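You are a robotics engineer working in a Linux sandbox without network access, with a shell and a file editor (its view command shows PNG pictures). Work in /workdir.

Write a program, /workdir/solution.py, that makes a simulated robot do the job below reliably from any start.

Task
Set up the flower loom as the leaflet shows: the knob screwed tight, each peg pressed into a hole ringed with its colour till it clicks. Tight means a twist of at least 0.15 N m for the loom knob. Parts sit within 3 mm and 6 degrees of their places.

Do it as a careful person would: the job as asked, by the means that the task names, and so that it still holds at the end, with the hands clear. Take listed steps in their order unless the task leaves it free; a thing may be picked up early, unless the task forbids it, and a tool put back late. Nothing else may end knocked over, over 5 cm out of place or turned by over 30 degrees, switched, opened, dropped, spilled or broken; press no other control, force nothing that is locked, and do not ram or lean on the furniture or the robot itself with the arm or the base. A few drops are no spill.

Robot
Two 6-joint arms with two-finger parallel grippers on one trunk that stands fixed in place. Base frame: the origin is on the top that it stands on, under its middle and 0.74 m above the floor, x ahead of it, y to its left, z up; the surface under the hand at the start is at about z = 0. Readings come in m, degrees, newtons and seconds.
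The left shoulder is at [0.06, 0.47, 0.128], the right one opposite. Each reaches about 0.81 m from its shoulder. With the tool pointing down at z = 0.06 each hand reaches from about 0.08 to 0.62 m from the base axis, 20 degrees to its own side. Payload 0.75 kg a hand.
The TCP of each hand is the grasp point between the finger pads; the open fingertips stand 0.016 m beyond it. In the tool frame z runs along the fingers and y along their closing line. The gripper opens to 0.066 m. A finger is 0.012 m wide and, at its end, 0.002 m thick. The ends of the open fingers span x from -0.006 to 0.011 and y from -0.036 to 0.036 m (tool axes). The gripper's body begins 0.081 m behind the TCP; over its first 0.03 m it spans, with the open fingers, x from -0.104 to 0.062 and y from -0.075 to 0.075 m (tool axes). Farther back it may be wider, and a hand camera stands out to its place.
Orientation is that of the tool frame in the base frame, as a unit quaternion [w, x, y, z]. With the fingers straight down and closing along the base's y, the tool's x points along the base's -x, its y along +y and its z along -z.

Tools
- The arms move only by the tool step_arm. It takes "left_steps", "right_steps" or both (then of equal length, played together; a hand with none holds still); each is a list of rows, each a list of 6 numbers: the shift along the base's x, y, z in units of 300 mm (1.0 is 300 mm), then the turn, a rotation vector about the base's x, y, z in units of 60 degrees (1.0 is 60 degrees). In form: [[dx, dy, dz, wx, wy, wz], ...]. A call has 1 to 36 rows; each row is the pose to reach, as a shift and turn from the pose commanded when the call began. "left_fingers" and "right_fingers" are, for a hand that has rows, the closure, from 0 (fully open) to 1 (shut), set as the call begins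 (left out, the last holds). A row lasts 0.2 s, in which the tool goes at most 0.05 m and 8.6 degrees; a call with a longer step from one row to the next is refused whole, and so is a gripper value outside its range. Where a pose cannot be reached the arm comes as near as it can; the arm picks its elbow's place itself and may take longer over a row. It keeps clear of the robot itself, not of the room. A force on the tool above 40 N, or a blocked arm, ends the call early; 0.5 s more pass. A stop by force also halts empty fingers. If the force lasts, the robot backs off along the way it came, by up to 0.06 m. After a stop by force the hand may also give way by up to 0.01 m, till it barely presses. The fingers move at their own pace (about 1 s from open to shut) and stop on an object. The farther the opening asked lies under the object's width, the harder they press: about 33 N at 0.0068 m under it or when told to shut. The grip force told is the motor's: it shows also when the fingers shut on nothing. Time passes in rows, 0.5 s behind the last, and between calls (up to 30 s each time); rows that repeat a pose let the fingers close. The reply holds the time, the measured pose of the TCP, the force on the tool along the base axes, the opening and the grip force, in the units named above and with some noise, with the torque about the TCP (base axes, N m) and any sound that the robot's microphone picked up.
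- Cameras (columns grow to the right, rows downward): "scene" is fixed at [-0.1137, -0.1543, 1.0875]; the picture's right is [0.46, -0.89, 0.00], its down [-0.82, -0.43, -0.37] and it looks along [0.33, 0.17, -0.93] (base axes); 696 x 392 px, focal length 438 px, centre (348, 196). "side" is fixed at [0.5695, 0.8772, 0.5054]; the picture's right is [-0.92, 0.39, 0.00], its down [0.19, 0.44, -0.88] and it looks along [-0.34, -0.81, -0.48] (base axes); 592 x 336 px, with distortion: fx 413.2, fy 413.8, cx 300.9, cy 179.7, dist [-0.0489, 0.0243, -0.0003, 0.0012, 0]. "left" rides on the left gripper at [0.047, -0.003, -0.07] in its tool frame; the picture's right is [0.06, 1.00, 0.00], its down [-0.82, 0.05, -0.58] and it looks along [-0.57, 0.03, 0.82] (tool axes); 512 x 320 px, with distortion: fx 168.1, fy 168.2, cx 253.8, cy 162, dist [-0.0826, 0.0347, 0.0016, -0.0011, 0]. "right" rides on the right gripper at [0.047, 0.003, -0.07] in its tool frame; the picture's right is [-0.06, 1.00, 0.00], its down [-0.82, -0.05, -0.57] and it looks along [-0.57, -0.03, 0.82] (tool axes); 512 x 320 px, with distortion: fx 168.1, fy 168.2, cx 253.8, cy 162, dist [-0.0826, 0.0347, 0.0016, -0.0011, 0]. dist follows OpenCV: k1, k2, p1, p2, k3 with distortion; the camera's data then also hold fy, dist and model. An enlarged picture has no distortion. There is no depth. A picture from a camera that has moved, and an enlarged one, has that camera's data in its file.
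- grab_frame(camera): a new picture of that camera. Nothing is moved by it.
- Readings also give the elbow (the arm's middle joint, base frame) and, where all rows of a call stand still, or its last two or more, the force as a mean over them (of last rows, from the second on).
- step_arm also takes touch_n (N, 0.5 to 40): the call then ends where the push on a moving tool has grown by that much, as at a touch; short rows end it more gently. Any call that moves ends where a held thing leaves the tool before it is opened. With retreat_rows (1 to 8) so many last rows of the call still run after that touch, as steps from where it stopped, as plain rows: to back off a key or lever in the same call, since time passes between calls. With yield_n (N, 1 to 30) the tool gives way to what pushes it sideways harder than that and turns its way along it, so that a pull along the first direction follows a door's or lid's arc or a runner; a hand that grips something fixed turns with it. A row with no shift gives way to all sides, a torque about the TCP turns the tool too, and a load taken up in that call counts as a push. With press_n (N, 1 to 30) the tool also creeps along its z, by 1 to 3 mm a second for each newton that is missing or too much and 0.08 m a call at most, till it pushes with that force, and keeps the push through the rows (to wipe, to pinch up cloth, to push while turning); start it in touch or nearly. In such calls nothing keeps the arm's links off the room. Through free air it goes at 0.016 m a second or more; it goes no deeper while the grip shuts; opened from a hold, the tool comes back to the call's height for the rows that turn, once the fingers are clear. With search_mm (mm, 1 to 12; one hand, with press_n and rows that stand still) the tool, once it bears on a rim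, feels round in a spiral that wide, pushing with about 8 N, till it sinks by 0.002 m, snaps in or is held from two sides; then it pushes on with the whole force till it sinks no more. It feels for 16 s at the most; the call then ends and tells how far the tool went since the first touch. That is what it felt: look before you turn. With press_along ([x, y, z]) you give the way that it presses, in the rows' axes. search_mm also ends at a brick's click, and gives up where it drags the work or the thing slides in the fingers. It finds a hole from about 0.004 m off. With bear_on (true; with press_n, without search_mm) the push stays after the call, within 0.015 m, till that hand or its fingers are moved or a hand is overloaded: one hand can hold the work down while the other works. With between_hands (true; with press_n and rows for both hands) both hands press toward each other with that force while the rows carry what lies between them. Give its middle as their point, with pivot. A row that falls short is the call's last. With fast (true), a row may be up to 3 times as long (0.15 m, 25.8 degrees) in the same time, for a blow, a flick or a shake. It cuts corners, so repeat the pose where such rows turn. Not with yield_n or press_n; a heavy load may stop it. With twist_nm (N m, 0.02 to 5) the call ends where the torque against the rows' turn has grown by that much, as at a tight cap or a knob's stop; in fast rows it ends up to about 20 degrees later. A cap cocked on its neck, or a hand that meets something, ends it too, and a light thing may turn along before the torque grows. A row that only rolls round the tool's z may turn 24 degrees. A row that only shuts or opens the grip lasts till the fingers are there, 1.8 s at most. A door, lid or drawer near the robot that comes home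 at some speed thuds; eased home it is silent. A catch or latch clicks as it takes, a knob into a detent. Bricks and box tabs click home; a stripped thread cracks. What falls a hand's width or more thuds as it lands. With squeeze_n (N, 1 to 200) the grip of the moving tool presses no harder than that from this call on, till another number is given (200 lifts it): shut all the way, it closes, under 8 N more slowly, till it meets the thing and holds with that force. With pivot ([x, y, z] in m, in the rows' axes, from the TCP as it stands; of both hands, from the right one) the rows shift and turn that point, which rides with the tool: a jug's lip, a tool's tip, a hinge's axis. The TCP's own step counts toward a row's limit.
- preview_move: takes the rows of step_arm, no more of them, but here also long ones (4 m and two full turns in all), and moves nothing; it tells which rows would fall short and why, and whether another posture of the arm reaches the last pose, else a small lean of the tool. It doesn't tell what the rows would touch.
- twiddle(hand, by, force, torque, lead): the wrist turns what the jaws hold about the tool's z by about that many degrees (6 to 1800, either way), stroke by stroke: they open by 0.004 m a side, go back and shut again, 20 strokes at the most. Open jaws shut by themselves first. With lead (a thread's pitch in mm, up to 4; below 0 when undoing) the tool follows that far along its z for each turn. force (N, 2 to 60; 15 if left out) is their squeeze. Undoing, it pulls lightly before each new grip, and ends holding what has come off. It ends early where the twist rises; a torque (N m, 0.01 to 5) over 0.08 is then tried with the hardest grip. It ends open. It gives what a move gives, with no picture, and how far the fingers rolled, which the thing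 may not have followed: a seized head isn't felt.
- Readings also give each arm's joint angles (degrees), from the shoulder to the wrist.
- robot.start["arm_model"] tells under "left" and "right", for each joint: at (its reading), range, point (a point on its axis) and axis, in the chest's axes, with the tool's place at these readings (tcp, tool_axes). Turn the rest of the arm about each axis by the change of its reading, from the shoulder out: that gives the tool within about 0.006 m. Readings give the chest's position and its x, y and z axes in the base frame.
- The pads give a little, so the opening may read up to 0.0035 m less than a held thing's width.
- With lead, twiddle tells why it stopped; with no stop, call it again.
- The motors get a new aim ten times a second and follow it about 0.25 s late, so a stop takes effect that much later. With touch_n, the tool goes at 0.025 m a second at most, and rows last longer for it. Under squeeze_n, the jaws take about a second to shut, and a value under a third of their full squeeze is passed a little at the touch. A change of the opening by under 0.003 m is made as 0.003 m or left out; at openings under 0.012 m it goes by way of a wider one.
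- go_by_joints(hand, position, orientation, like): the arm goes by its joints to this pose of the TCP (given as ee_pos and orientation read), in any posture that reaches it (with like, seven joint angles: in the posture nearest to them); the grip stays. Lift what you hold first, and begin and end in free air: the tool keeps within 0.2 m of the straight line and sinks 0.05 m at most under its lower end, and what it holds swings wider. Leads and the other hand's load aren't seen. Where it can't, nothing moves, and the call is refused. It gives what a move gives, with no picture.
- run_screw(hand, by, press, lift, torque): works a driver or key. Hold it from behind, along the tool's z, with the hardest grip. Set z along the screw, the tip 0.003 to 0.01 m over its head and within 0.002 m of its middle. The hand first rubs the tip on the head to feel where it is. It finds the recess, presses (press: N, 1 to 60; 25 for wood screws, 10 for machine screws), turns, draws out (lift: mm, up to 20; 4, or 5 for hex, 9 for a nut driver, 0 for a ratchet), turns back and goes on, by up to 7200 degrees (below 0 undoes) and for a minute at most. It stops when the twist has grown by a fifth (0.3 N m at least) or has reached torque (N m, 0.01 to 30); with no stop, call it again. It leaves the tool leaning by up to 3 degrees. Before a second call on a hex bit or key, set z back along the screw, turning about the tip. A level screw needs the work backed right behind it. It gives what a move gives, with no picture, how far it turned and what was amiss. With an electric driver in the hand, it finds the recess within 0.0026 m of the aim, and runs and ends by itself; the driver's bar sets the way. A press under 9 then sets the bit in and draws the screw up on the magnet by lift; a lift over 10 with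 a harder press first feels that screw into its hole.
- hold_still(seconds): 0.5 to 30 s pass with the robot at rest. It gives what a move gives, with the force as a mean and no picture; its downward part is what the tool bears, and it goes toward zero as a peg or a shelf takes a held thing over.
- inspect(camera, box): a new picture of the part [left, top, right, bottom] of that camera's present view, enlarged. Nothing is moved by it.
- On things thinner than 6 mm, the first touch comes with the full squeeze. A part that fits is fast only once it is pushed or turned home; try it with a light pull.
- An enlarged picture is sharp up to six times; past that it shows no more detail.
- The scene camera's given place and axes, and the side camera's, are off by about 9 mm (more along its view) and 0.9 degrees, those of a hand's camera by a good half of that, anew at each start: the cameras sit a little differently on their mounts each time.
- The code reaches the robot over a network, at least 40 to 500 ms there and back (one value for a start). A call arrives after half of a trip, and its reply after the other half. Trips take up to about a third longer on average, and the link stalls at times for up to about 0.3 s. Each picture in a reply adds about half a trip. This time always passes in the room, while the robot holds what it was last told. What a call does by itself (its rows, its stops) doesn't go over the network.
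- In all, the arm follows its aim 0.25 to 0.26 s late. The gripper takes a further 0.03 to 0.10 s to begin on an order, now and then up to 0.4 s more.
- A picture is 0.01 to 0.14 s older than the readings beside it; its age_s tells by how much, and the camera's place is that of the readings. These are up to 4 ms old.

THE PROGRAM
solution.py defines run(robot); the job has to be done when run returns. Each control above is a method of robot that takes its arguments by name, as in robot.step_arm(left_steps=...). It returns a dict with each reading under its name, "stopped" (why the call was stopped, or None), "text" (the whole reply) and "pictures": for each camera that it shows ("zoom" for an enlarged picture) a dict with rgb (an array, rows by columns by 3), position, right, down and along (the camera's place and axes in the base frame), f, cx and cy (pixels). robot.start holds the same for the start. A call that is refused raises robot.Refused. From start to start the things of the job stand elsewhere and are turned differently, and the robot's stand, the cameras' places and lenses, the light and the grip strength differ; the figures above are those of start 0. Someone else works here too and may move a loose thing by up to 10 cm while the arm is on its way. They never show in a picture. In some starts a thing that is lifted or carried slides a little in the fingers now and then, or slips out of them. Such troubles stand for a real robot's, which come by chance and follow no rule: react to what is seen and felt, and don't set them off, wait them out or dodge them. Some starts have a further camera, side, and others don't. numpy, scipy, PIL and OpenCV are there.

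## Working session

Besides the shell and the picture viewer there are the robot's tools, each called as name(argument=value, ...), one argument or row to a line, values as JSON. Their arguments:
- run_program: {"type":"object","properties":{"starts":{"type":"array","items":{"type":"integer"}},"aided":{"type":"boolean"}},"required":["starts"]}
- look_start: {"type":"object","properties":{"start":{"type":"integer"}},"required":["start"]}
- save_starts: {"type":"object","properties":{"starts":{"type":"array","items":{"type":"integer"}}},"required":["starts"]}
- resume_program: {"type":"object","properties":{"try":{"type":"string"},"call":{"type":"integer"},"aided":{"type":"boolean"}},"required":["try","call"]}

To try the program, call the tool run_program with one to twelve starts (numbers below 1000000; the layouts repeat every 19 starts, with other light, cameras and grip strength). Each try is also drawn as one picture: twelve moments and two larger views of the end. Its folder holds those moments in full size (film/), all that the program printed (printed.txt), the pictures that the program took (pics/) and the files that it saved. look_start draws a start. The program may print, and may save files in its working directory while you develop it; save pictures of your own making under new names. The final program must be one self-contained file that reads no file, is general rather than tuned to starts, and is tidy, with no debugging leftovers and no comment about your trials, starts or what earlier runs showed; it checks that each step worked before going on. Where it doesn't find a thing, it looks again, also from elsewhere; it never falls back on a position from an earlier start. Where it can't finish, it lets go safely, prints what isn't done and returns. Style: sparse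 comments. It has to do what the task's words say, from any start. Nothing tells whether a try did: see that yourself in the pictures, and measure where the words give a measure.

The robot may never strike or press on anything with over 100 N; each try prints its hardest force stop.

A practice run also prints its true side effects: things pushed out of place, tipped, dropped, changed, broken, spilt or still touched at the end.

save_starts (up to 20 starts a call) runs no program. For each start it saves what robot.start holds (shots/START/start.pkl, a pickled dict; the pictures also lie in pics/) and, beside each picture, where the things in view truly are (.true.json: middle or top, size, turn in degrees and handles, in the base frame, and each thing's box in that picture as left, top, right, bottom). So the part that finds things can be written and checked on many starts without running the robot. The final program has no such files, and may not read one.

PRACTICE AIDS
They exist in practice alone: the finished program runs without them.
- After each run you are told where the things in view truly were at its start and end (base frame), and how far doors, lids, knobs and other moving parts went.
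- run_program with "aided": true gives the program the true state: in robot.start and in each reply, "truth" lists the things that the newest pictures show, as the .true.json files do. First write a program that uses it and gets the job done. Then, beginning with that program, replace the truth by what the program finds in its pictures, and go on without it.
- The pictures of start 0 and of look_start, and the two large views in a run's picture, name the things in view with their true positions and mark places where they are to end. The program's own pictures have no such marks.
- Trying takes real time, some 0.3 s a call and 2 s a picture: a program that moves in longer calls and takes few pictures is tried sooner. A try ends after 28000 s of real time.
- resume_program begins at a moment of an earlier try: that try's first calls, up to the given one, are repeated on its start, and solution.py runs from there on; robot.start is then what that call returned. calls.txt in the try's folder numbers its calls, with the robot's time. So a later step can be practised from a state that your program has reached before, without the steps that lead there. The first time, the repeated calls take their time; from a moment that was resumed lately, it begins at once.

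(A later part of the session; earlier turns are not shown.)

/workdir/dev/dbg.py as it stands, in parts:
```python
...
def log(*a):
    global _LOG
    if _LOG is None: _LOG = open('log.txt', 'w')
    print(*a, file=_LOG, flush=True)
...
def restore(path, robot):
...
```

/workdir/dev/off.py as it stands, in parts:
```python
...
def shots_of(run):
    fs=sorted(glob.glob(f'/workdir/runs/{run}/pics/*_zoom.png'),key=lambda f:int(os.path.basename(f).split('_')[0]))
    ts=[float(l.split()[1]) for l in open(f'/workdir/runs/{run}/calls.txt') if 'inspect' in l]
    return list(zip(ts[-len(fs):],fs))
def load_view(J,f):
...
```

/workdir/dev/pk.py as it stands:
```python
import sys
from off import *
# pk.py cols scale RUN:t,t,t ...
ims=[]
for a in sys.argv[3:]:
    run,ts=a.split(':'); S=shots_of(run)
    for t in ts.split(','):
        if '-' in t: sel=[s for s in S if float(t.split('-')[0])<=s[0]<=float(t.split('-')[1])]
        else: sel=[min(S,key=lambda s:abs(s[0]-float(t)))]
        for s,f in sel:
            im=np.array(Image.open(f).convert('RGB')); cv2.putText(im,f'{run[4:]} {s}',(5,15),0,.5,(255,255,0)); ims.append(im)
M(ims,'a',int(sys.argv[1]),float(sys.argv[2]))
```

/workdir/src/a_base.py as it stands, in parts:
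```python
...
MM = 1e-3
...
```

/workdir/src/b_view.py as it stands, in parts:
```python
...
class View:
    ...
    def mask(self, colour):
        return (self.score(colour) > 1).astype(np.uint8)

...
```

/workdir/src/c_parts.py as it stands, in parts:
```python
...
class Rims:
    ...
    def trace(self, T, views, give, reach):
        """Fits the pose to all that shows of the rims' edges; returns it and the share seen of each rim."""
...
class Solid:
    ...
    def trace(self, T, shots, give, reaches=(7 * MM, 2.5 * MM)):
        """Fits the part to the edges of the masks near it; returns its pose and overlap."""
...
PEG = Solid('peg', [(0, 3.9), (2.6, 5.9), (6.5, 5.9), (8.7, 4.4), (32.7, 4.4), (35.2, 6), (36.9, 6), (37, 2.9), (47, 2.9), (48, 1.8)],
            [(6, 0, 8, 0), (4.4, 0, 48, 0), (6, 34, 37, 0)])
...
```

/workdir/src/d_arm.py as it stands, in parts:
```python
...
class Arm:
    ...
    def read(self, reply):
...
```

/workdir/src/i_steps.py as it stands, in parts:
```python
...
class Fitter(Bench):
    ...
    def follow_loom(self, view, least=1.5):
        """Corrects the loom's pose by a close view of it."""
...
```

```bash
cd /workdir; cat src/j_pegs.py; cat dev/dbg.py; cat res.sh sm.sh lg.sh
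```

```text
# ---------------------------------------------------------------- pegs

PIN, HEAD = 11 * MM, 4.5 * MM
PADS = TIP - UP * 7.5 * MM
LEANS = np.array([15, 25, 35, 43]) * DEG
Grasp = namedtuple('Grasp', 'worth room peg T opening kind')


def head_grasp(lean):
    """The hand, in the frame of a peg that it holds from behind by the head."""
    R = rot([0, -lean, 0])
    return pose(R, UP * HEAD - R @ PADS)


def head_touch(lean):
    """The shut hand, in the frame of a peg on whose head it presses."""
    R = rot([0, -lean, 0])
    return pose(R, -R @ (CORNER - [1.5 * MM, 0, 0]))


def spun(T, x=(1, 0, 0)):
    """The same peg, with its frame's x towards that direction."""
    return pose(axes(x, T[:3, 2]), T[:3, 3])


def peg_grasps(P, lean):
    """Ways to take a peg, as (drawback, hand's pose, opening, gap to the peg, kind); the drawbacks count like mm of room."""
    axis, ways = P[:3, 2], []
    if abs(axis[2]) > .7:
        top = P if axis[2] < 0 else PEG.at(PEG.middle(P), -axis)
        for yaw, opening in itertools.product(np.arange(12) * np.pi / 6, (26, 19)):
            ways.append((0, spun(top, polar(1, yaw)) @ head_grasp(lean), opening, opening / 2 - 6, 'head' if axis[2] < 0 else 'any'))
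    if abs(axis[2]) < .85:
        down = axes(UP, axis)[:, 0] * -1
        for flip, roll, lean, s, depth, (opening, aside) in itertools.product(
                (1, -1), (0, 12, -12, 25, -25), (0, 15, -15, 30, -30), (25, 22.5, 16, 30), (4.5, 3),
                ((24, 0), (18, 0), (14, 0), (18, 2.5), (18, -2.5), (13, .7), (13, -.7))):
            R = axes(-axis * flip, rot(axis * roll * DEG) @ down)
            tip = apply(P, UP * s * MM) + R @ [0, aside * MM, depth * MM]
            R = R @ rot([0, lean * DEG, 0])
            fit = flip > 0 and 22 < s < 26 and lean > -20
            drawback = abs(roll) / 25 + abs(lean) / 25 + abs(s - 25) / 8 + (4.5 - depth) / 2 + abs(aside) / 5 + (0 if fit else 2.5)
            ways.append((drawback, pose(R, tip - R @ TIP), opening, opening / 2 - abs(aside) - 4.4, 'shaft' if fit else 'any'))
        for flip, skew, lean, aside, (opening, ahead) in itertools.product(
                (1, -1), (0, 7, -7, 14, -14), (0, 15, -15, 28, -28), (0, 2, -2), ((60, 0), (54, 0), (58, 3), (58, -3))):
            R = axes(np.cross(axis * flip, down), down) @ rot(UP * skew * DEG)
            tip = PEG.middle(P) + R @ [aside * MM, ahead * MM, (4 - abs(lean) / 20) * MM]
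            R = R @ rot([0, lean * DEG, 0])
            drawback = 3 + abs(lean) / 25 + abs(aside) / 4 + abs(skew) / 14
            ways.append((drawback, pose(R, tip - R @ TIP), opening, opening / 2 - abs(ahead) - 24, 'ends'))
    return ways


class Pegger(Fitter):
    def holes(self, colour):
        """The empty holes of a colour, as (wheel, number)."""
        return [(wheel, k) for wheel in self.wheels for k in np.flatnonzero(wheel.tints == colour) if (wheel, k) not in self.seated]

    def peg_seat(self, hole, yaw=0.):
        wheel, k = hole
        return pose(rot(UP * yaw) @ DOWN, apply(self.wheels[wheel].T, wheel.holes[k]) + UP * (PEG.length - PIN))

    def plan_hole(self, arm, holes, grasps):
        """One of the holes, the peg's turn in it and the number of the first of the grasps that serves."""
        for hole in sorted(holes, key=lambda hole: dist(self.peg_seat(hole)[:2, 3], arm.shoulder[:2])):
            blocks = self.obstacles(self.seated.get(hole))
            facing = np.arctan2(*(self.peg_seat(hole)[:3, 3] - arm.shoulder)[1::-1])
            for margin, (k, G), swing in itertools.product((9 * DEG, 3 * DEG), enumerate(grasps), (0, 20, -20, 40, -40, 70, -70)):
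                T = self.peg_seat(hole, facing + swing * DEG) @ G
                if all(arm.ik(shifted(T, UP * h), margin) is not None for h in (0, .06)) and clearance(hand_at(T, 24 * MM), blocks) > 3 * MM:
                    return hole, facing + swing * DEG, k
        raise Failed(f'the {arm.name} hand cannot reach the hole')

    def lean_for(self, arm, colour):
        return LEANS[self.plan_hole(arm, self.holes(colour), [head_grasp(lean) for lean in LEANS])[2]]

    def note_peg(self, peg):
        """Enters a peg as loose, or as standing in its hole."""
        for hole in self.holes(peg.colour):
            if dist(peg.middle, PEG.middle(self.peg_seat(hole))) < 7 * MM and peg.T[2, 2] < -.95:
                peg.T, self.seated[hole] = self.peg_seat(hole), peg
                return
        self.pegs.append(peg)

    def study_pegs(self, arm, place, radius=.06):
        """Looks at a place from two sides and takes the pegs there anew; returns those seen well."""
        views = self.views_round(arm, place, radius, 2, 24 * DEG, .1 + radius)
        self.trays = [fit_tray(T, views) for T in self.trays]
        levels = np.array([10, 26] + [48, 34] * bool(dist(place[:2], self.base[:2, 3]) < PLATE + radius)) * MM

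        def inside(peg):
            away = dist(peg.middle[:2], place[:2])
            clear = all(view.clear(peg.middle, 14 * MM * view.scale(peg.middle)) and view.steepness(peg.middle) > .6 for view in views)
            return away < .02 or away < radius and clear

        old = sorted(filter(inside, self.pegs), key=lambda peg: dist(peg.middle, place))
        rest, new = [peg for peg in self.pegs if peg not in old], []
        for colour in COLOURS:
            known = [peg for peg in old if peg.colour == colour]
            for T in find_pegs(self.peg_shots(views, colour, rest), (.02, .02, .01, 1, .4), [peg.T for peg in known], levels):
                peg = Thing(PEG, T, colour)
                peg.inherit(known)
                if inside(peg) or all(dist(other.middle, peg.middle) > .03 for other in rest if other.colour == colour):
                    new.append(peg)
        self.pegs = rest
        note('pegs', *[f'{p.colour} {p.middle * 1e3} {p.T[:3, 2] * 100}' for p in new], 'before', len(old))
        for peg in new:
            self.note_peg(peg)
        return [peg for peg in new if inside(peg) and peg in self.pegs]

    def trace_peg(self, peg, T, views, give, reaches=(6 * MM, 2 * MM), search=0.):
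        shots = self.peg_shots(views, peg.colour, [other for other in self.pegs if other is not peg])
        start = PEG.slid(T, *shots[0], search) if search else T
        T, overlap = PEG.trace(start, [(view, touching(mask, PEG.cover(view, start))) for view, mask in shots], give, reaches)
        if overlap < .55 or dist(PEG.middle(T), PEG.middle(start)) > .018:
            raise Failed(f'a {peg.colour} peg is not where it should be')
        return T

    def peg_in_hand(self, arm, view=None):
        """Measures the grip. One picture tells little of the distance, so that counts in part unless the peg has visibly slid."""
        self.check_hold(arm)
        view = view or arm.look(PEG.middle(arm.T @ arm.grip), .03)
        grip = inv(arm.T) @ self.trace_peg(arm.held, arm.T @ arm.grip, [view], (2 * MM, 2 * MM, 2 * MM, .15, .15), (8 * MM, 2 * MM))
        held, eye = apply(inv(arm.grip), PADS) * UP, arm.mount[:3, 3]
        moved, ray = apply(grip, held) - apply(arm.grip, held), unit(PADS - eye)
        note('peg in hand', arm.name, apply(arm.grip, UP * HEAD) * 1e3, arm.grip[:3, 2] * 100, '->', apply(grip, UP * HEAD) * 1e3, grip[:3, 2] * 100, 'across', dist(np.cross(moved, ray), 0) * 1e3)
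        if dist(np.cross(moved, ray), 0) < 1.8 * MM:
            grip = shifted(grip, -.7 * (moved @ ray) * unit(PEG.middle(grip) - eye))
        arm.grip = grip

    def plan_peg(self, arm, peg):
        """The grasp with the most room for the fingers, other than those tried; loose pegs nearby give way a little."""
        close = lambda blocks: [block for block in blocks if block.gaps(peg.middle[None])[0] < .2]
        grounds, stands = close(self.grounds()), close(self.stands())
        floors = [block for block in grounds if block.half[0] > .09]
        loose = close(block for other in self.pegs if other is not peg for block in other.blocks())
        firm = close(self.room() + [block for thing in self.things() if thing not in self.pegs for block in thing.blocks()])
        firm += [block for block in grounds if block not in floors]
        skin = apply(peg.T, np.vstack([polar(r, np.arange(12) * np.pi / 6, s) for s, r in PEG.outline]))
        lift = np.clip(min(block.gaps(skin).min() for block in grounds), -3 * MM, 3 * MM)
        floors = [Block(shifted(inv(block.back), UP * lift), block.half + [2 * MM, 2 * MM, 0]) for block in floors]
        lean = self.lean_for(arm, peg.colour) if abs(peg.T[2, 2]) > .7 and self.holes(peg.colour) else 0
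        ways = [(drawback + 2.5 * sum(dist(difference(G, T)[3:], 0) < 20 * DEG for T in peg.tried), G, *way)
                for drawback, G, *way in peg_grasps(peg.T, lean)]
        best = Grasp(-20, -20, peg, None, 0, '')
        for drawback, G, opening, gap, kind in sorted(ways, key=lambda way: way[0] - min(way[3], 4)):
            if min(gap, 4) - drawback <= best.worth:
                break
            balls = hand_at(G, opening * MM)
            hard, soft, floor, berth = (clearance(balls, blocks) / MM for blocks in (firm, loose, floors, stands))
            room = min(gap, 4, hard, 3 * hard - 3, soft + 1, 3 * floor + 3, berth / 2)
            if room - drawback > best.worth and all(arm.ik(T, 4 * DEG) is not None for T in (G, backed(G, .045), shifted(G, UP * .05))):
                best = Grasp(room - drawback, room, peg, G, opening * MM, kind)
                debug = np.array([gap, hard, soft, floor, berth])
        note('plan', peg.colour, best.kind, best.opening * 1e3, best.worth, *([debug, 'tool z', best.T[:3, 2] * 100] if best.kind else []))
        return best

    def take_peg(self, arm, grasp):
        peg, opening, kind = grasp.peg, grasp.opening, grasp.kind
        if not kind:
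            raise Failed(f'a {peg.colour} peg is out of reach')
        peg.tried.append(grasp.T)
        self.move(arm, backed(grasp.T, .04), opening=opening, rest=3)
        T = self.trace_peg(peg, peg.T, [arm.look(peg.middle, .035)], (4 * MM, 4 * MM, .5 * MM, .1, .02))
        note('hover', (PEG.middle(T) - peg.middle) * 1e3, T[:3, 2] * 100)
        G, peg.T = T @ inv(peg.T) @ grasp.T, T
        widths = dict(shaft=(5, 12.5), head=(6, 13), ends=(41, 50), any=(3, 13))[kind]
        self.take(arm, peg, G, opening, widths, 14 * MM, 1.3 * MM if opening > 20 * MM else .9 * MM, 14 if kind == 'ends' else 200)
        arm.line(shifted(arm.T, (-peg.T[:3, 2] if kind == 'head' else UP) * .04), .06)
        self.check_hold(arm)

    def free_spots(self, arm):
        """Places on the table or a tray with nothing near them, the nearest first."""
        patch = np.vstack([polar(r, np.arange(12) * np.pi / 6, 3 * MM) for r in (8 * MM, 20 * MM, 32 * MM, 42 * MM)])
        blocks = self.obstacles()
        spots = np.array(list(itertools.product(np.arange(.06, .5, .02), np.arange(.1, .46, .02) * arm.side, (0, 6 * MM))))
        for spot in sorted(spots, key=lambda spot: dist(spot, arm.T[:3, 3])):
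            gaps = np.min([block.gaps(spot + patch) for block in blocks], 0)
            if .24 < dist(spot[:2], arm.shoulder[:2]) < .5 and gaps.min() > 0 and gaps.max() < 6 * MM:
                yield spot

    def lay_down(self, arm):
        """Lays the held peg on a free spot."""
        axis = arm.grip[:3, 2]
        lean = min(np.arange(-40, 41, 2) * DEG, key=lambda lean: abs((rot([0, lean, 0]) @ axis)[2]) + abs(lean) / 20)
        for spot, swing in itertools.product(itertools.islice(self.free_spots(arm), 12), (0, 60, -60, 120, -120, 180)):
            T = pose(rot(UP * (np.arctan2(*(spot - arm.shoulder)[1::-1]) + swing * DEG)) @ DOWN @ rot([0, lean, 0]))
            balls = np.vstack([hand_at(T, arm.width), arm.held.balls(T @ arm.grip)])
            T = shifted(T, spot - PEG.middle(T @ arm.grip) * [1, 1, 0] + UP * (MM - (balls[:, 2] - balls[:, 3]).min()))
            if arm.ik(T) is not None and self.fits(arm, shifted(T, UP * .04), .015, self.obstacles()) is not None:
                self.move(arm, shifted(T, UP * .04))
                arm.glide(shifted(T, UP * .012))
                arm.line(T, .03)
                arm.held.visits, arm.held.tried = 0, []
                return self.release(arm, min(arm.width + 14 * MM, OPEN))
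        raise Failed('there is no free spot for a peg')

    def meetings(self, giver, lean):
        """Poses of the peg in which it can pass from hand to hand, the best first."""
        taker, key = self.other(giver), (giver.name, lean)
        if key not in self.known_meetings:
            options = []
            for x, y, z, yaw, dip, spin in itertools.product((.18, .26, .34), (.02, .1, .18), (.13, .17), range(0, 141, 20),
                                                             (20, 35, 50, 65), (-50, -25, 0, 25, 50)):
                axis = polar(np.cos(dip * DEG), yaw * DEG * giver.side, -np.sin(dip * DEG))
                P = pose(rot(axis * spin * DEG) @ axes(-UP, axis), np.array([x, y * giver.side, z]) - axis * 25 * MM)
                postures = [giver.ik(P @ pose(axes([0, 0, -1], [1, 0, 0]), UP * 25 * MM)), taker.ik(P @ head_grasp(lean))]
                if all(q is not None and q[4] > 38 * DEG for q in postures):
                    cost = sum(.5 * abs(q[3]) + .2 * abs(q[5]) + .5 * abs(q[4] - 80 * DEG) + 30 * (arm.stretch(q) - .37) ** 2 for arm, q in zip((giver, taker), postures))
                    options.append((cost + 8 * z - 5 * min(dist(P[:2, 3], self.base[:2, 3]), .17), P))
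            self.known_meetings[key] = [P for _, P in sorted(options, key=lambda option: option[0])]
        return self.known_meetings[key]

    def plan_meeting(self, giver, lean):
        taker, blocks = self.other(giver), self.obstacles()
        grip = spun(giver.grip, UP)
        for P in self.meetings(giver, lean)[9 * (self.setbacks % 4):]:
            T, G = P @ inv(grip), P @ head_grasp(lean)
            given = [self.fits(giver, backed(T, gap), .02, blocks) for gap in (0, .04)]
            taken = [self.fits(taker, backed(G, gap), .02, blocks) for gap in (-.005, .045)]
            if all(q is not None and q[4] > 30 * DEG for q in given + taken):
                if between(giver.balls(given[0])[HAND_BODY], taker.balls(taken[0])[HAND_BODY]) > 10 * MM:
                    return T
        raise Failed('the hands cannot meet')

    def pass_peg(self, giver):
        """The other hand takes the peg, which this one holds by its shaft, by the head."""
        taker, peg = self.other(giver), giver.held
        lean = self.lean_for(taker, peg.colour)
        self.move(giver, self.plan_meeting(giver, lean), rest=3)
        self.peg_in_hand(giver)
        if abs(giver.grip[0, 2]) < .75 or apply(inv(giver.grip), TIP - UP * 4.5 * MM)[2] < 20 * MM:
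            raise Failed('a peg lies badly in the fingers')
        peg.T = giver.T @ spun(giver.grip, UP)
        self.move(taker, backed(peg.T @ head_grasp(lean), .045), opening=26 * MM, rest=3)
        views = [taker.look(peg.middle, .03)]
        T = self.trace_peg(peg, peg.T, views, (6 * MM, 6 * MM, 6 * MM, .04, .04), (4 * MM, 2 * MM), 14 * MM)
        note('taker sees', apply(inv(peg.T), T[:3, 3]) * 1e3, peg.T[:3, :3].T @ T[:3, 2] * 100)
        fingers, peg.T = hand_at(shifted(giver.T, PEG.middle(T) - peg.middle), giver.width)[:, :3], T
        taker.glide(backed(peg.T @ head_grasp(lean), .02), rest=3)
        views.append(taker.look(peg.middle, .03))
        for view, side in itertools.product(views, (1, -1)):
            view.hidden |= view.hull(fingers[(HAND[:, 4] == side) & (HAND[:, 2] > -.03)])
        peg.T = self.trace_peg(peg, peg.T, views, (3 * MM, 3 * MM, 3 * MM, .04, .04), (3 * MM, 1.5 * MM))
        note('taker sees', apply(inv(T), peg.T[:3, 3]) * 1e3, T[:3, :3].T @ peg.T[:3, 2] * 100)
        self.take(taker, peg, peg.T @ head_grasp(lean), 26 * MM, (6, 13), 9 * MM, lead=False)
        giver.held = None
        giver.fingers(26 * MM)
        giver.line(backed(giver.T, .04))
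        return taker

    def push_in(self, arm, T):
        """Feels the held peg's pin into its hole and pushes it towards the hand's pose T; False if it met the rim."""
        pin, width = apply(arm.grip, UP * PEG.length), arm.width
        height = lambda: (apply(arm.T, pin) - apply(T, pin))[2]
        arm.line_up(shifted(T, UP * (PIN + 4 * MM)), -UP, MM, pin)
        arm.line(shifted(T, UP * (PIN - 4 * MM)), .03)
        note('  feel', (apply(arm.T, pin) - apply(T, pin)) * 1e3, arm.force, arm.heard)
        for force, limit in ((2, 10.2), (4, 9.5), (7, 7.5), (10, 5.5), (13, 5.5)):
            if height() > limit * MM:
                return False
            if arm.press(shifted(T, UP * max(height() - 3 * MM, 0)), force) or height() < -2 * MM or arm.width < width - .6 * MM:
                break
            note('  at', height() * 1e3)
        return True

    def stands_in(self, arm, seat):
        """Looks whether the held peg stands in its hole, wherever it has slid to in the fingers."""
        view = arm.look(PEG.middle(seat), .035)
        T = self.trace_peg(arm.held, shifted(seat, UP * 4 * MM), [view], (.3 * MM, .3 * MM, 5 * MM, .03, .03), (9 * MM, 2 * MM))
        arm.grip, off = inv(arm.T) @ T, T[:3, 3] - seat[:3, 3]
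        note('stands', off * 1e3, T[:3, 2] * 100)
        return off[2] < 7.5 * MM and dist(off[:2], 0) < 5 * MM and T[2, 2] < -.98

    def seat_peg(self, arm):
        peg = arm.held
        self.peg_in_hand(arm)
        if arm.grip[2, 2] < .6:
            raise Failed('a peg lies badly in the fingers')
        hole, yaw, _ = self.plan_hole(arm, self.holes(peg.colour), [inv(spun(arm.grip))])
        over = lambda height: shifted(self.peg_seat(hole, yaw), UP * height) @ inv(spun(arm.grip))
        self.move(arm, over(PIN + .047), rest=3)
        self.follow_loom(arm.look(apply(self.peg_seat(hole), UP * PEG.length), .07))
        for aside in GROPING[:8]:
            arm.glide(over(PIN + .022), .06, rest=3)
            view = arm.look(apply(self.peg_seat(hole), UP * 18 * MM), .045)
            self.follow_loom(view, .8)
            self.peg_in_hand(arm, view)
            arm.heard = ''
            inside = self.push_in(arm, shifted(over(0), aside))
            peg.clicked = 'snap' in arm.heard
            note('seated', hole[0].name, hole[1], inside, peg.clicked)
            if peg.clicked or inside and self.stands_in(arm, self.peg_seat(hole)):
                self.pegs.remove(peg)
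                self.seated[hole], peg.presses, arm.grip = peg, 0, inv(arm.T) @ self.peg_seat(hole)
                return self.release(arm, 24 * MM)
            arm.line(shifted(arm.T, UP * .014), .06, rest=0)
        raise Failed('a peg does not go into its hole')

    def check_peg(self, hole, views):
        """Looks whether a peg stands in its hole; if not, it is taken for loose again."""
        peg = self.seated[hole]
        points = apply(peg.T, np.vstack([polar(2.5 * MM, np.arange(4) * np.pi / 2, s * MM) for s in (2, 6, 12)]))
        shares = [(view.sample(view.score(peg.colour), view.project(points)) > 1).mean() for view in views if view.clear(points[0])]
        note('check', hole[0].name, hole[1], np.array(shares) * 100)
        if max(shares, default=1) < .4:
            self.pegs.append(self.seated.pop(hole))
            raise Failed(f'a {peg.colour} peg is not in its hole')

    def press_home(self, hole):
        """Presses a peg that has not clicked yet with the shut fingertips."""
        peg, touches = self.seated[hole], [head_touch(lean) for lean in LEANS]
        arm = self.by_reach(peg.middle)[0]
        _, yaw, k = self.plan_hole(arm, [hole], touches)
        over = lambda height: shifted(self.peg_seat(hole, yaw), UP * height) @ touches[k]
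        self.move(arm, over(.05), opening=OPEN, rest=3)
        view = arm.look(peg.middle, .06)
        self.follow_loom(view, .8)
        self.check_peg(hole, [view])
        arm.glide(over(.025), opening=0)
        arm.line_up(over(.012), -UP, MM)
        arm.heard, peg.presses = '', peg.presses + 1
        arm.line(over(MM), .03)
        peg.clicked = any(arm.press(over(MM), force) for force in (5, 10, 15, 21, 27)[:2 + peg.presses])
        arm.line(shifted(arm.T, UP * .04), opening=24 * MM)

    def fit_peg(self, colour):
        """Puts in one peg of that colour; one that lies awkwardly, or in its way, is only laid down elsewhere."""
        loose = [peg for peg in self.pegs if peg.colour == colour]
        if not loose:
            raise Lost(f'no loose {colour} peg was found')
        peg = min(loose, key=lambda peg: (peg.visits, -peg.middle[2]))
        arm, place = self.by_reach(peg.middle)[0], peg.middle
        peg.visits += 1
        found = [peg for peg in self.study_pegs(arm, place) if peg.colour == colour]
        if not found:
            return self.study_pegs(arm, place, .13)
        peg = min(found, key=lambda peg: dist(peg.middle, place))
        grasp = self.plan_peg(arm, peg)
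        if grasp.room < .5:
            beside = [other for other in self.pegs if other is not peg and between(peg.balls(), other.balls()) < 12 * MM]
            grasp = max([grasp] + [self.plan_peg(arm, other) for other in beside], key=lambda grasp: grasp.room)
        self.take_peg(arm, grasp)
        if grasp.peg.colour == colour and grasp.kind in ('head', 'shaft'):
            self.seat_peg(arm if grasp.kind == 'head' else self.pass_peg(arm))
        else:
            self.lay_down(arm)
import pickle, time, os, json
from PIL import Image
np.set_printoptions(suppress=True, linewidth=200, precision=1)
_LOG = None
def log(*a):
    global _LOG
    if _LOG is None: _LOG = open('log.txt', 'w')
    print(*a, file=_LOG, flush=True)
def dump(name, obj):
    pickle.dump(obj, open(name + '.pkl', 'wb'))
def vdump(v):
    return dict(rgb=v.rgb, f=v.f, cx=v.centre[0], cy=v.centre[1], T=v.T, q=v.q, arm=v.arm.name if v.arm else None, hidden=v.hidden)
_R = None
def note(*a):
    log('%6.1f' % (_R.t if _R else 0), *[np.round(x, 2) if isinstance(x, (float, np.floating)) else x for x in a])
class Tap:
    def __init__(s, robot):
        global _R
        s.r, s.t, s.n, s.start, s.Refused = robot, 0, 0, robot.start, robot.Refused; _R = s
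    def __getattr__(s, k):
        def f(**kw):
            out = getattr(s.r, k)(**kw); s.n += 1; s.t = out.get('t', s.t)
            if out.get('stopped'): note('STOPPED', k, out['stopped'])
            return out
        return f
_CL = ('Arm', 'View', 'Thing', 'Bench', 'Fitter', 'Pegger', 'Job')
def _blank(c): return object.__new__(c)
def save(J, name):
    r = J.robot
    for o in [J] + J.arms: o.robot = None
    class P(pickle.Pickler):
        def persistent_id(s, o):
            if isinstance(o, (Wheel, Solid)): return 'part:' + o.name
            if isinstance(o, type) and o.__name__ in _CL: return 'class:' + o.__name__
            if o is _blank: return 'class:_blank'
        def reducer_override(s, o):
            if type(o).__name__ in _CL:
                d = dict(o.__dict__)
                if '_scores' in d: d['_scores'] = None
                return _blank, (type(o),), d
            return NotImplemented
    with open(name + '.pkl', 'wb') as f: P(f).dump(J)
    for o in [J] + J.arms: o.robot = r
    note('saved', name, 'call', r.n if r else None)
def restore(path, robot):
    G = globals()
    class U(pickle.Unpickler):
        def persistent_load(s, k):
            t, n = k.split(':')
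            return G[n.upper()] if t == 'part' else G.get('Job', G['Pegger']) if n in ('Bench', 'Fitter', 'Pegger') else G[n]
    J = U(open(path, 'rb')).load()
    for o in [J] + J.arms: o.robot = robot
    J.__dict__ = {**dict(setbacks=0, scene_camera=np.array([-.1137,-.1543,1.0875]), chance=np.random.default_rng(0)), **J.__dict__}
    for a in J.arms: a.__dict__.setdefault('gripping', False)
    for t in J.things():
        t.__dict__ = {**dict(visits=0, tried=[], presses=0, clicked=t in J.seated.values()), **t.__dict__}
    return J

import traceback
def explain(e):
    note('FAILED', repr(e))
    if not isinstance(e, Failed): log(traceback.format_exc())
    _F.append(e)
    if STOP_AT_FAILURE or len(_F) >= MAX_FAILURES: raise SystemExit
def checkpoint(J, name):
    J.sightings = J.tips = None
    name = name + ('_%d' % _R.t if name == 'look round' or name in [n for n, *_ in J.steps()] else '')
    save(J, name.replace('press in ', '').replace(' peg ', '').replace('put on the ', '').replace(' ', '_'))
    if name == LAST: raise SystemExit
STOP_AT_FAILURE, LAST, MAX_FAILURES, _F = False, None, 8, []
_run = globals().get('run')
def run(robot):
    try: _run(Tap(robot))
    except SystemExit: pass
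    import resource; u = resource.getrusage(resource.RUSAGE_SELF); note('END cpu', u.ru_utime, 'MB', u.ru_maxrss // 1024)
def resumed(path, last=None, stop=False):
    def run(robot):
        global LAST, STOP_AT_FAILURE
        LAST, STOP_AT_FAILURE = last, stop
        try: restore('/workdir/runs/' + path + '.pkl', Tap(robot)).work()
        except SystemExit: pass
    return run
#!/bin/bash
# res.sh RUN/STATE [last step] [stop at failure] [extra dev files]
cd /workdir; echo "run = resumed('$1', '${2:-none}', ${3:-False})" > dev/res.py; ./build.sh dbg ${@:4} res
t=$(grep -h "saved $(basename $1) " runs/$(dirname $1)/log.txt | tail -1 | awk '{print $1}')
awk -v t=$t '$2<=t+0.06{n=$1} END{print "call", n, "t", t}' runs/$(dirname $1)/calls.txt
#!/bin/bash
# sm.sh RUNPREFIX : short summary of each try
for d in /workdir/runs/$1*; do r=$(basename $d); l=$d/log.txt
echo "== $r: pegs clicked in grip $(grep -c 'seated.*True True' $l), unclicked $(grep -c 'seated.*True False' $l), misses $(grep -c 'seated.*False False' $l), lay-downs $(grep -c 'saved .*[0-9]_[0-9]* call' $l); $(grep END $l)"
grep -h "FAILED\|STOPPED\|wrench.*\(2[2-9]\|3[0-9]\)\.\|Error" $l | sed 's/np.float64//g; s/  */ /g' | cut -c1-170; tail -1 $d/printed.txt | cut -c1-200
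done
#!/bin/bash
sed 's/np.float64//g; s/  */ /g; s/\[ /[/g; s/ \]/]/g' /workdir/runs/$1/log.txt | grep -v "${2:- trace}" | cut -c1-${3:-220}
```

```bash
cd /workdir; ls runs | tail -30; for r in runs/041_* runs/040_* runs/039_*; do echo == $r; grep -h "feel\|  at \|seated\|stands" $r/log.txt | awk '/feel/{printf "%s feel %s", $1, $0; next} {print}' | python3 -c "
import sys,re
cur=[]
for l in sys.stdin.read().replace('np.float64','').split('\n'):
    cur.append(l)
txt='\n'.join(cur)
" ; python3 - $r <<'E'
import sys,re
L=open(sys.argv[1]+'/log.txt').read().split('\n')
cur=None
for l in L:
    if '  feel' in l:
        m=re.search(r'\[([^\]]*)\]',l); cur=[l.split()[0], m.group(1).split()]
    elif '   at ' in l and 'knob' not in l: cur.append(l.split()[-1])
    elif ' seated ' in l:
        s=' '.join(l.split()[2:])
        if not s.endswith('True True'): print(cur,s)
    elif ' stands ' in l: print('      ',' '.join(l.split()[1:]))
E
done
```

```text
027_start1
028_start1
029_start1
030_start5
031_start5
032_start1
032_start3
032_start5
032_start6
032_start7
032_start8
033_start3
034_start3
035_start3
036_start3
037_start3
038_start0
038_start1
038_start2
038_start4
038_start5
038_start9
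039_start2
040_start2
041_start10
041_start11
041_start12
041_start19
041_start21
041_start28
== runs/041_start10
== runs/041_start11
== runs/041_start12
['727.6', ['0.6', '1.2', '10.8']] disc 6 False False
['1046.9', ['1.', '0.4', '7.9'], '4.78', '2.24', '1.19', '0.11', '-0.32'] disc 5 True False
       stands [ 1. -0.3 0.1] [ -2.9 0.9 -100. ]
['1253.7', ['-0.1', '-0.1', '7.7'], '3.97', '2.92', '1.93', '1.72', '0.04'] disc 3 True False
       stands [-0.6 0.4 0.1] [ 1.9 -1.3 -100. ]
['1541.2', ['0.', '-0.', '7.6'], '3.38', '0.59', '-0.11', '-0.24', '-0.37'] ring 6 True False
['1641.8', ['-0.9', '-0.4', '6.7'], '-0.89'] ring 6 True False
['1737.2', ['0.7', '-0.1', '7.3'], '1.32'] ring 6 True False
== runs/041_start19
['838.1', ['0.6', '-2.3', '10.8']] disc 0 False False
['844.4', ['0.4', '-1.3', '10.6']] disc 0 False False
['853.3', ['0.1', '-1.8', '10.8']] disc 0 False False
['859.6', ['1.5', '-2.3', '10.8']] disc 0 False False
['865.9', ['-1.6', '-1.2', '11.1']] disc 0 False False
['874.8', ['0.2', '-1.7', '10.7']] disc 0 False False
['881.0', ['1.5', '-0.7', '10.8']] disc 0 False False
['895.1', ['-1.5', '-0.7', '9.1'], '7.12', '4.64', '3.8', '3.18', '2.84'] disc 0 True False
       stands [0.5 0.6 1.9] [ -1.7 -1.6 -100. ]
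['1301.7', ['0.8', '1.9', '10.8']] disc 7 False False
['1373.0', ['-0.3', '-0.2', '8.3']] ring 6 True False
       stands [-1.3 0.9 4.7] [ 6. -3. -99.8]
['1450.1', ['1.', '1.3', '9.3'], '9.22', '9.06'] ring 6 False False
['1463.9', ['-0.', '0.1', '7.'], '2.16', '-1.12'] ring 6 True False
== runs/041_start21
['1036.0', ['-1.', '0.', '6.3']] disc 1 True False
       stands [-0.2 -0. 3.4] [ 0.6 -0. -100. ]
['1377.8', ['0.1', '-0.4', '8.1'], '5.54', '2.32', '1.1', '0.93', '0.59'] ring 6 True False
['1630.3', ['1.', '0.8', '8.9']] ring 6 True False
       stands [-1. 0.6 5.7] [ -1.4 -0.5 -100. ]
['1775.4', ['2.', '-2.7', '10.5']] ring 2 False False
['2801.4', ['-1.2', '0.5', '7.7'], '2.07', '-1.48'] ring 0 True False
== runs/041_start28
['828.8', ['-0.3', '-0.4', '8.'], '4.18', '2.32', '1.86', '1.3', '0.89'] disc 1 True False
       stands [ 0.4 0.2 -0.2] [ -0.6 -0.5 -100. ]
['1247.3', ['0.8', '0.5', '7.9'], '4.02', '2.01', '1.62', '1.48', '1.15'] ring 6 True False
       stands [ 1.9 -0.8 0.3] [ -6.2 3.1 -99.8]
== runs/040_start2
== runs/039_start2
```

```bash
cd /workdir; ls runs/041_start19 | head -50; awk '$2>828 && $2<846' runs/041_start19/calls.txt | cut -c1-250; ./lg.sh 041_start19 | awk '$1>815 && $1<912'
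```

```text
calls.txt
disc.pkl
film
film.png
knob.pkl
log.txt
look_round_135.pkl
make_purple4_click.pkl
pics
printed.txt
purple1.pkl
purple1_564.pkl
purple2.pkl
purple3.pkl
red1.pkl
red1_976.pkl
red2.pkl
red3.pkl
red4.pkl
red4_1240.pkl
ring.pkl
screw_the_knob_tight.pkl
solution.py
teal1.pkl
442 828.9 s step_arm
443 829.0 s inspect
444 832.2 s step_arm
445 832.3 s inspect
446 834.4 s step_arm
447 834.5 s inspect
448 836.5 s step_arm
449 838.1 s step_arm
450 839.3 s step_arm
451 840.7 s step_arm
452 840.8 s inspect
453 842.8 s step_arm
454 844.4 s step_arm
455 845.6 s step_arm
 825.9 take peg [0.1 0.3 -0.3] width 10.6 [-0.8 -1.3 -0.3]
 828.9 peg in hand left [3.7 -0.1 7.8] [26.4 0.5 96.5] -> [3.3 -0.6 8.4] [27.6 0.7 96.1] across 0.54
 832.2 follow [-0.3 -0.1 -0.1 -0. -0.1 -0.]
 834.4 follow [0.2 -0.1 0.4 0. -0. -0.]
 834.4 peg in hand left [3.4 -0.6 7.9] [27.6 0.7 96.1] -> [3.4 -0.7 8.2] [27.2 0.9 96.2] across 0.13
 838.1 feel [0.6 -2.3 10.8] [1.8 -4.5 9.2] 
 838.1 seated disc 0 False False
 840.7 follow [0. -0.1 -0.1 -0. 0. 0.]
 840.7 peg in hand left [3.5 -0.7 8.] [27.2 0.9 96.2] -> [3.1 -0.6 8.5] [31.9 0.9 94.8] across 0.04
 844.4 feel [0.4 -1.3 10.6] [2.1 -2.9 7.4] 
 844.4 seated disc 0 False False
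 847.0 follow [0. 0.2 -0. 0. 0. -0.]
 847.0 peg in hand left [3.3 -0.7 8.1] [31.9 0.9 94.8] -> [3.1 -0.6 8.6] [33.9 0.8 94.1] across 0.07
 853.3 feel [0.1 -1.8 10.8] [0.9 -2.4 9.2] 
 853.3 seated disc 0 False False
 855.9 follow [0.1 0. 0.1 -0. 0. 0.]
 855.9 peg in hand left [3.3 -0.6 8.3] [33.9 0.8 94.1] -> [3.1 -0.6 8.6] [37.2 0.5 92.8] across 0.01
 859.6 feel [1.5 -2.3 10.8] [4.3 -5.4 9.1] 
 859.6 seated disc 0 False False
 862.2 follow [-0.1 -0.2 0. -0. -0. -0.]
 862.2 peg in hand left [3.2 -0.6 8.3] [37.2 0.5 92.8] -> [3.2 -0.7 8.4] [43.8 0.9 89.9] across 0.11
 865.9 feel [-1.6 -1.2 11.1] [-2.5 2.7 4.5] 
 865.9 seated disc 0 False False
 868.5 follow [0. 0.2 0.1 0. 0. -0.]
 868.5 peg in hand left [3.2 -0.7 8.3] [43.8 0.9 89.9] -> [2.9 -0.6 8.6] [44.8 0.7 89.4] across 0.08
 874.8 feel [0.2 -1.7 10.7] [2.4 -1.9 8.1] 
 874.8 seated disc 0 False False
 877.3 follow [0.2 -0.2 0.1 -0. -0. 0.]
 877.3 peg in hand left [3. -0.6 8.4] [44.8 0.7 89.4] -> [2.9 -0.7 8.5] [48.1 2.9 87.6] across 0.12
 881.0 feel [1.5 -0.7 10.8] [-0.4 0.1 8.5] 
 881.0 seated disc 0 False False
 883.6 follow [-0.1 0. 0.2 0. 0. 0.]
 883.6 peg in hand left [3. -0.7 8.4] [48.1 2.9 87.6] -> [2.8 -0.7 8.6] [48.8 2.9 87.2] across 0.03
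 895.1 feel [-1.5 -0.7 9.1] [0.1 -1.4 5.3] 
 897.5 press 2 [-2. 0.1 1.] [0. -0.1 6.] 10.6 
 897.5 at 7.12
 900.1 press 4 [-2.2 0.3 0.5] [2.3 -2.4 10.1] 10.6 
 900.1 at 4.64
 902.9 press 7 [-2.4 0.6 2.2] [-1.5 2.4 12.6] 10.6 
 902.9 at 3.8
 905.5 press 10 [-2.3 1.3 2.4] [-2.1 2.4 16.2] 10.6 
 905.5 at 3.18
 908.1 press 13 [-3.3 1.2 2.7] [2.1 -5.3 22.6] 10.6 
 908.1 at 2.84
 908.1 seated disc 0 True False
 908.1 stands [0.5 0.6 1.9] [-1.7 -1.6 -100.]
 908.1 FAILED Refused('row 1 steps farther than a row can; nothing moved')
```

```bash
cd /workdir; ./lg.sh 041_start12 | awk '$1>1040 && $1<1135'; grep -ho "heard.*" runs/04*/log.txt runs/03*/log.txt | sed 's/[0-9.]\+/N/g' | sort | uniq -c | sort -rn | head -20
```

```text
1040.7 follow [-0.2 0.1 0. 0. 0.1 0.]
1040.7 peg in hand right [3.6 0. 5.1] [24.8 -0.4 96.9] -> [3.8 0.2 4.2] [25. -1.2 96.8] across 0.3
1046.9 feel [1. 0.4 7.9] [0.6 0.7 4.] 
1049.3 press 2 [0.1 -0.9 -0.2] [0.9 2.6 6.2] 8.6 
1049.3 at 4.78
1051.7 press 4 [-0.1 -0.8 0.5] [-1.4 -3.8 9.5] 8.6 
1051.7 at 2.24
1054.1 press 7 [0.3 -0.9 1.2] [-0.9 -2.5 12.] 8.6 
1054.1 at 1.19
1056.5 press 10 [0.1 -1.1 0.1] [-0.4 -1.4 13.3] 8.3 
1056.5 at 0.11
1058.9 press 13 [0. -1.6 -0.3] [1.7 2.8 16.2] 8.3 
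1058.9 at -0.32
1058.9 seated disc 5 True False
1058.9 stands [1. -0.3 0.1] [-2.9 0.9 -100.]
1063.2 saved red2 call 585
1063.2 STEP make red peg 2 click
1064.7 follow [-0.1 -0.4 -0. -0. -0.1 -0.2]
1064.7 check disc 5 [100.]
1077.7 press 5 [-0.2 0.9 3.2] [-0.2 1.7 13.1] 0.0 
1080.3 press 10 [-0.8 -0.2 3.] [2.3 5.9 20.6] 0.0 
1082.9 press 15 [-0.5 -0.4 2.8] [1.5 3.1 21.6] 0.0 
1084.9 saved make_red2_click_1084 call 598
1084.9 STEP make red peg 2 click
1086.3 follow [0.1 0.1 -0. 0. 0. 0.]
1086.3 check disc 5 [100.]
1094.3 press 5 [0.5 -0.5 -0.9] [1.6 3.2 10.1] 0.0 
1096.8 press 10 [-0.9 -1.8 -1.] [-0.1 1. 17.6] 0.0 
1099.4 press 15 [-0.9 -2.5 -1.2] [-0.5 0.6 23.] 0.0 
1102.0 press 21 [-1.4 -4.1 -1.5] [0.7 0. 28.5] 0.0 
1104.0 saved make_red2_click_1104 call 608
1104.0 STEP make red peg 2 click
1105.5 follow [-0.2 0.1 -0.1 -0. 0. 0.]
1105.5 check disc 5 [100.]
1113.4 press 5 [0.8 -0.9 -0.5] [1.7 4.7 12.] 0.0 
1116.0 press 10 [-0.2 -2.2 -0.8] [-0.2 0.6 15.] 0.0 
1118.5 press 15 [-0.2 -3.1 -1.] [1.7 1.6 20.] 0.0 
1121.1 press 21 [-0.9 -5.1 -1.6] [-1.1 1.7 28.5] 0.0 
1123.4 STOPPED step_arm stopped in row 9 (right hand): the force on the tool passed its limit at 41 N (the readings are from after the stop); the commanded pose is now the measured one
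1123.4 press 27 [-0.7 -5.7 -0.9] [1. 2.7 1.1] 0.0 
1125.2 saved make_red2_click call 619
1125.2 STEP press in red peg 3
1132.5 pegs red [127.2 -331.7 5.7] [2.2 -100. 0.5] before 1
1132.5 plan red shaft 24.0 2.65 [7.6 39.2 28.8 1.6 15.9] tool z [0.6 -26.3 -96.5]
    122 heard: snap
```

```bash
cd /workdir; for r in runs/041_* runs/038_* runs/032_*; do python3 - $r <<'E'
import sys,re
L=open(sys.argv[1]+'/log.txt').read().split('\n')
cur=None; out=[]; mode=None
for i,l in enumerate(L):
    if 'STEP' in l: mode='home' if 'click' in l else 'peg' if 'peg' in l else None; cur=[]
    if '  feel' in l: cur=[]
    if ' press ' in l and 'STEP' not in l and mode:
        f=l.split()[2]
        if 'snap' in l: out.append(('H' if mode=='home' else '')+f)
print(sys.argv[1], ' '.join(out))
E
done
```

```text
runs/041_start10 7 7 10 4 13 13 7 7 13 13 7 7 4 7 7 7
runs/041_start11 4 7 4 4 7 4 7 4 10 7 7 13 7 4 4 4
runs/041_start12 7 7 7 7 7 H5 7 4 4
runs/041_start19 4 7 7 H5 4 7 4 7
runs/041_start21 4 7 7 7 H10 4 4 4 4 7
runs/041_start28 7 7 7 10 H5 7 7 7 7 4 4 7 7 4
runs/038_start0 
runs/038_start1 7 7 4 7 4 4 7 4 7 7 7 4
runs/038_start2 
runs/038_start4 4 4 10 7 10 7 10 7 7 4 13 4 7 7
runs/038_start5 7 7 7 10 10 7 7 7 H10 13 10 4 7 4 4 7
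runs/038_start9 
runs/032_start1 
runs/032_start3 
runs/032_start5 
runs/032_start6 
runs/032_start7 
runs/032_start8 
```

```bash
cd /workdir/dev; python3 pk.py 2 1.2 041_start12:1058.9,1064.7,1086.3,1105.5
```

```text
(no output)
```

View /workdir/v/a.png

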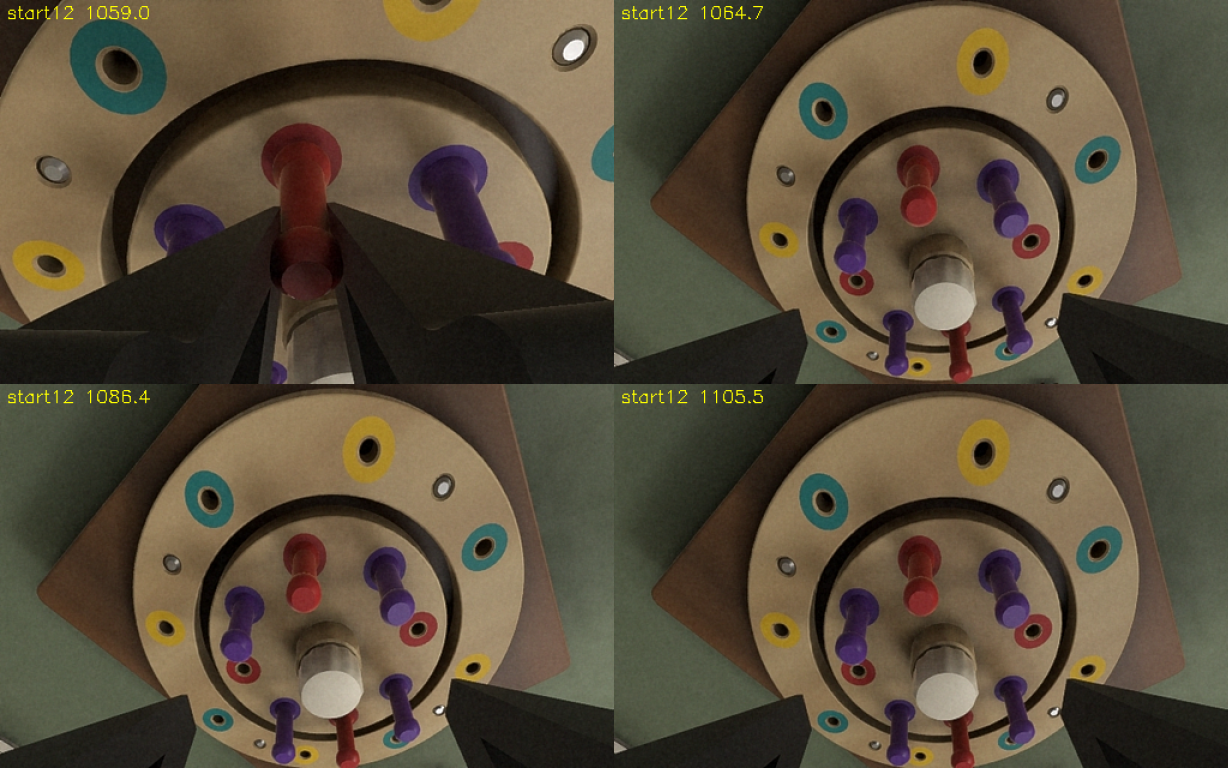

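```bash
cd /workdir/dev; cat off.py; cat > t43.py <<'E'
from off import *
import copy
J = restore('/workdir/runs/041_start12/red2.pkl', None)
hole = [h for h in J.seated if h[1]==5 and h[0].name=='disc'][0]
E
grep -n "def " off.py
```

```text
import sys,glob,pickle,types
src=''.join(open(f).read() for f in sorted(glob.glob('/workdir/src/*.py')))
exec(compile(src,'/workdir/solution.py','exec'),globals())
from PIL import Image
exec(open('/workdir/dev/dbg.py').read(),globals())
def note(*a): print(*[np.round(x,2) if isinstance(x,(float,np.floating)) else x for x in a])
np.set_printoptions(suppress=True,linewidth=200,precision=2)
def arms_of(start):
    r=types.SimpleNamespace(start=start); return {h:Arm(r,h) for h in('left','right')}
def vload(d,A=None):
    a=A[d['arm']] if A and d['arm'] else None
    return View(d,d['T'],a,d['q'])
def M(ims,f,c,scale=1):
    ims=[cv2.resize(i,None,fx=scale,fy=scale,interpolation=cv2.INTER_AREA) for i in ims]
    h=max(i.shape[0] for i in ims); w=max(i.shape[1] for i in ims)
    ims=[np.pad(i,((0,h-i.shape[0]),(0,w-i.shape[1]),(0,0))) for i in ims]
    while len(ims)%c: ims.append(ims[0]*0)
    Image.fromarray(np.vstack([np.hstack(ims[k:k+c]) for k in range(0,len(ims),c)])).save('/workdir/v/'+f+'.png')
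import json,os
def shots_of(run):
    fs=sorted(glob.glob(f'/workdir/runs/{run}/pics/*_zoom.png'),key=lambda f:int(os.path.basename(f).split('_')[0]))
    ts=[float(l.split()[1]) for l in open(f'/workdir/runs/{run}/calls.txt') if 'inspect' in l]
    return list(zip(ts[-len(fs):],fs))
def load_view(J,f):
    d=json.load(open(f[:-4]+'.json')); d['rgb']=np.array(Image.open(f).convert('RGB'))
    C=camera_pose(d); best=None
    arm=[a for a in J.arms if a.name==d.get('camera',d.get('of',''))]
    for a in arm or J.arms:
        T=C@inv(a.given_mount); q=a.ik(T,0)
        if q is None: continue
        for _ in range(3): q=a.polished(q,T)
        c=a.side*T[1,3]
        if best is None or c>best[0]: best=(c,a,q)
    _,a,q=best
    v=View(d,a.fk(q+a.offset)@a.mount,a,q); v.balance(a.tint); return v
def times(run,pat):
    return [float(l.split()[0]) for l in open(f'/workdir/runs/{run}/log.txt') if pat in l]
def draw(im,v,pts,c,closed=True):
    cv2.polylines(im,[np.round(v.project(pts)*8).astype(np.int32)],closed,c,1,cv2.LINE_AA,3)
6:def note(*a): print(*[np.round(x,2) if isinstance(x,(float,np.floating)) else x for x in a])
8:def arms_of(start):
10:def vload(d,A=None):
13:def M(ims,f,c,scale=1):
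20:def shots_of(run):
24:def load_view(J,f):
36:def times(run,pat):
38:def draw(im,v,pts,c,closed=True):
```

```bash
cd /workdir/dev; cat > t43.py <<'E'
from off import *
import copy
J = restore('/workdir/runs/041_start12/red2.pkl', None)
hole = [h for h in J.seated if h[1]==5 and h[0].name=='disc'][0]
J2=copy.copy(J); J2.arms=[J.arms[1]]
for t,f in shots_of('041_start12'):
    if 1064<t<1106:
        v=load_view(J2,f); J.follow_loom(v)
        for h,peg in J.seated.items():
            T,o=PEG.trace(peg.T,[(v,v.mask(peg.colour))],(.3*MM,.3*MM,5*MM,.01,.01),(5*MM,2*MM))
            print(t,h[0].name,h[1],peg.colour,(T-peg.T)[:3,3]*1e3,o)
E
python3 t43.py | grep -v trace; cat ../runs/041_start12/printed.txt | tail -30
```

```text
follow [-0.1  -0.46  0.   -0.03 -0.07 -0.21]
1064.7 disc 4 purple [ 0.34  0.38 -1.08] 0.8471527576614855
1064.7 disc 2 purple [ 0.13  0.02 -0.16] 0.790972671386446
1064.7 disc 6 purple [ 0.51  0.13 -0.98] 0.8584783106494748
1064.7 disc 0 purple [-0.01  0.14 -0.21] 0.7863588972715095
1064.7 disc 1 red [0.13 0.05 0.74] 0.6575643254117401
1064.7 disc 5 red [ 0.34 -0.41  0.49] 0.837641053760804
follow [ 0.12  0.12 -0.02  0.01  0.02  0.03]
1086.4 disc 4 purple [ 0.3   0.24 -0.92] 0.833152981561708
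1086.4 disc 2 purple [ 0.12  0.04 -0.3 ] 0.7879892609304129
1086.4 disc 6 purple [ 0.52  0.11 -0.86] 0.8633824979689765
1086.4 disc 0 purple [ 0.03  0.14 -0.29] 0.7814648569508541
1086.4 disc 1 red [0.18 0.05 0.56] 0.6365880351939487
1086.4 disc 5 red [ 0.85 -0.22 -1.42] 0.8527181444646287
follow [-0.2   0.05 -0.1  -0.01 -0.   -0.02]
1105.5 disc 4 purple [ 0.26  0.19 -0.86] 0.8346003927573721
1105.5 disc 2 purple [ 0.17  0.06 -0.31] 0.7780698683389474
1105.5 disc 6 purple [ 0.48  0.13 -0.7 ] 0.8557412904979945
1105.5 disc 0 purple [ 0.06  0.16 -0.61] 0.7923385410085283
1105.5 disc 1 red [ 0.2  -0.05  0.58] 0.6190050678328123
1105.5 disc 5 red [ 0.11  0.27 -1.08] 0.8491807974015279
Could not press in purple peg 4 this time: no loose purple peg was found.
Could not press in red peg 3 this time: the fingers missed the peg.
Could not press in teal peg 3 this time: a teal peg is not where it should be.
Could not clear the right hand this time: the right arm was stopped: stopped in row 3 (right hand): the force on the tool passed its limit at 41 N (the readings are from after the stop); the commanded pose is now the measured one.
Could not press in teal peg 3 this time: a teal peg is not where it should be.
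Could not press in teal peg 3 this time: a teal peg is not where it should be.
Could not press in teal peg 3 this time: no way for the right hand to [ 0.1 -0.1  0.2].
Could not press in teal peg 3 this time: no way for the right hand to [ 0.  -0.1  0.1].
```

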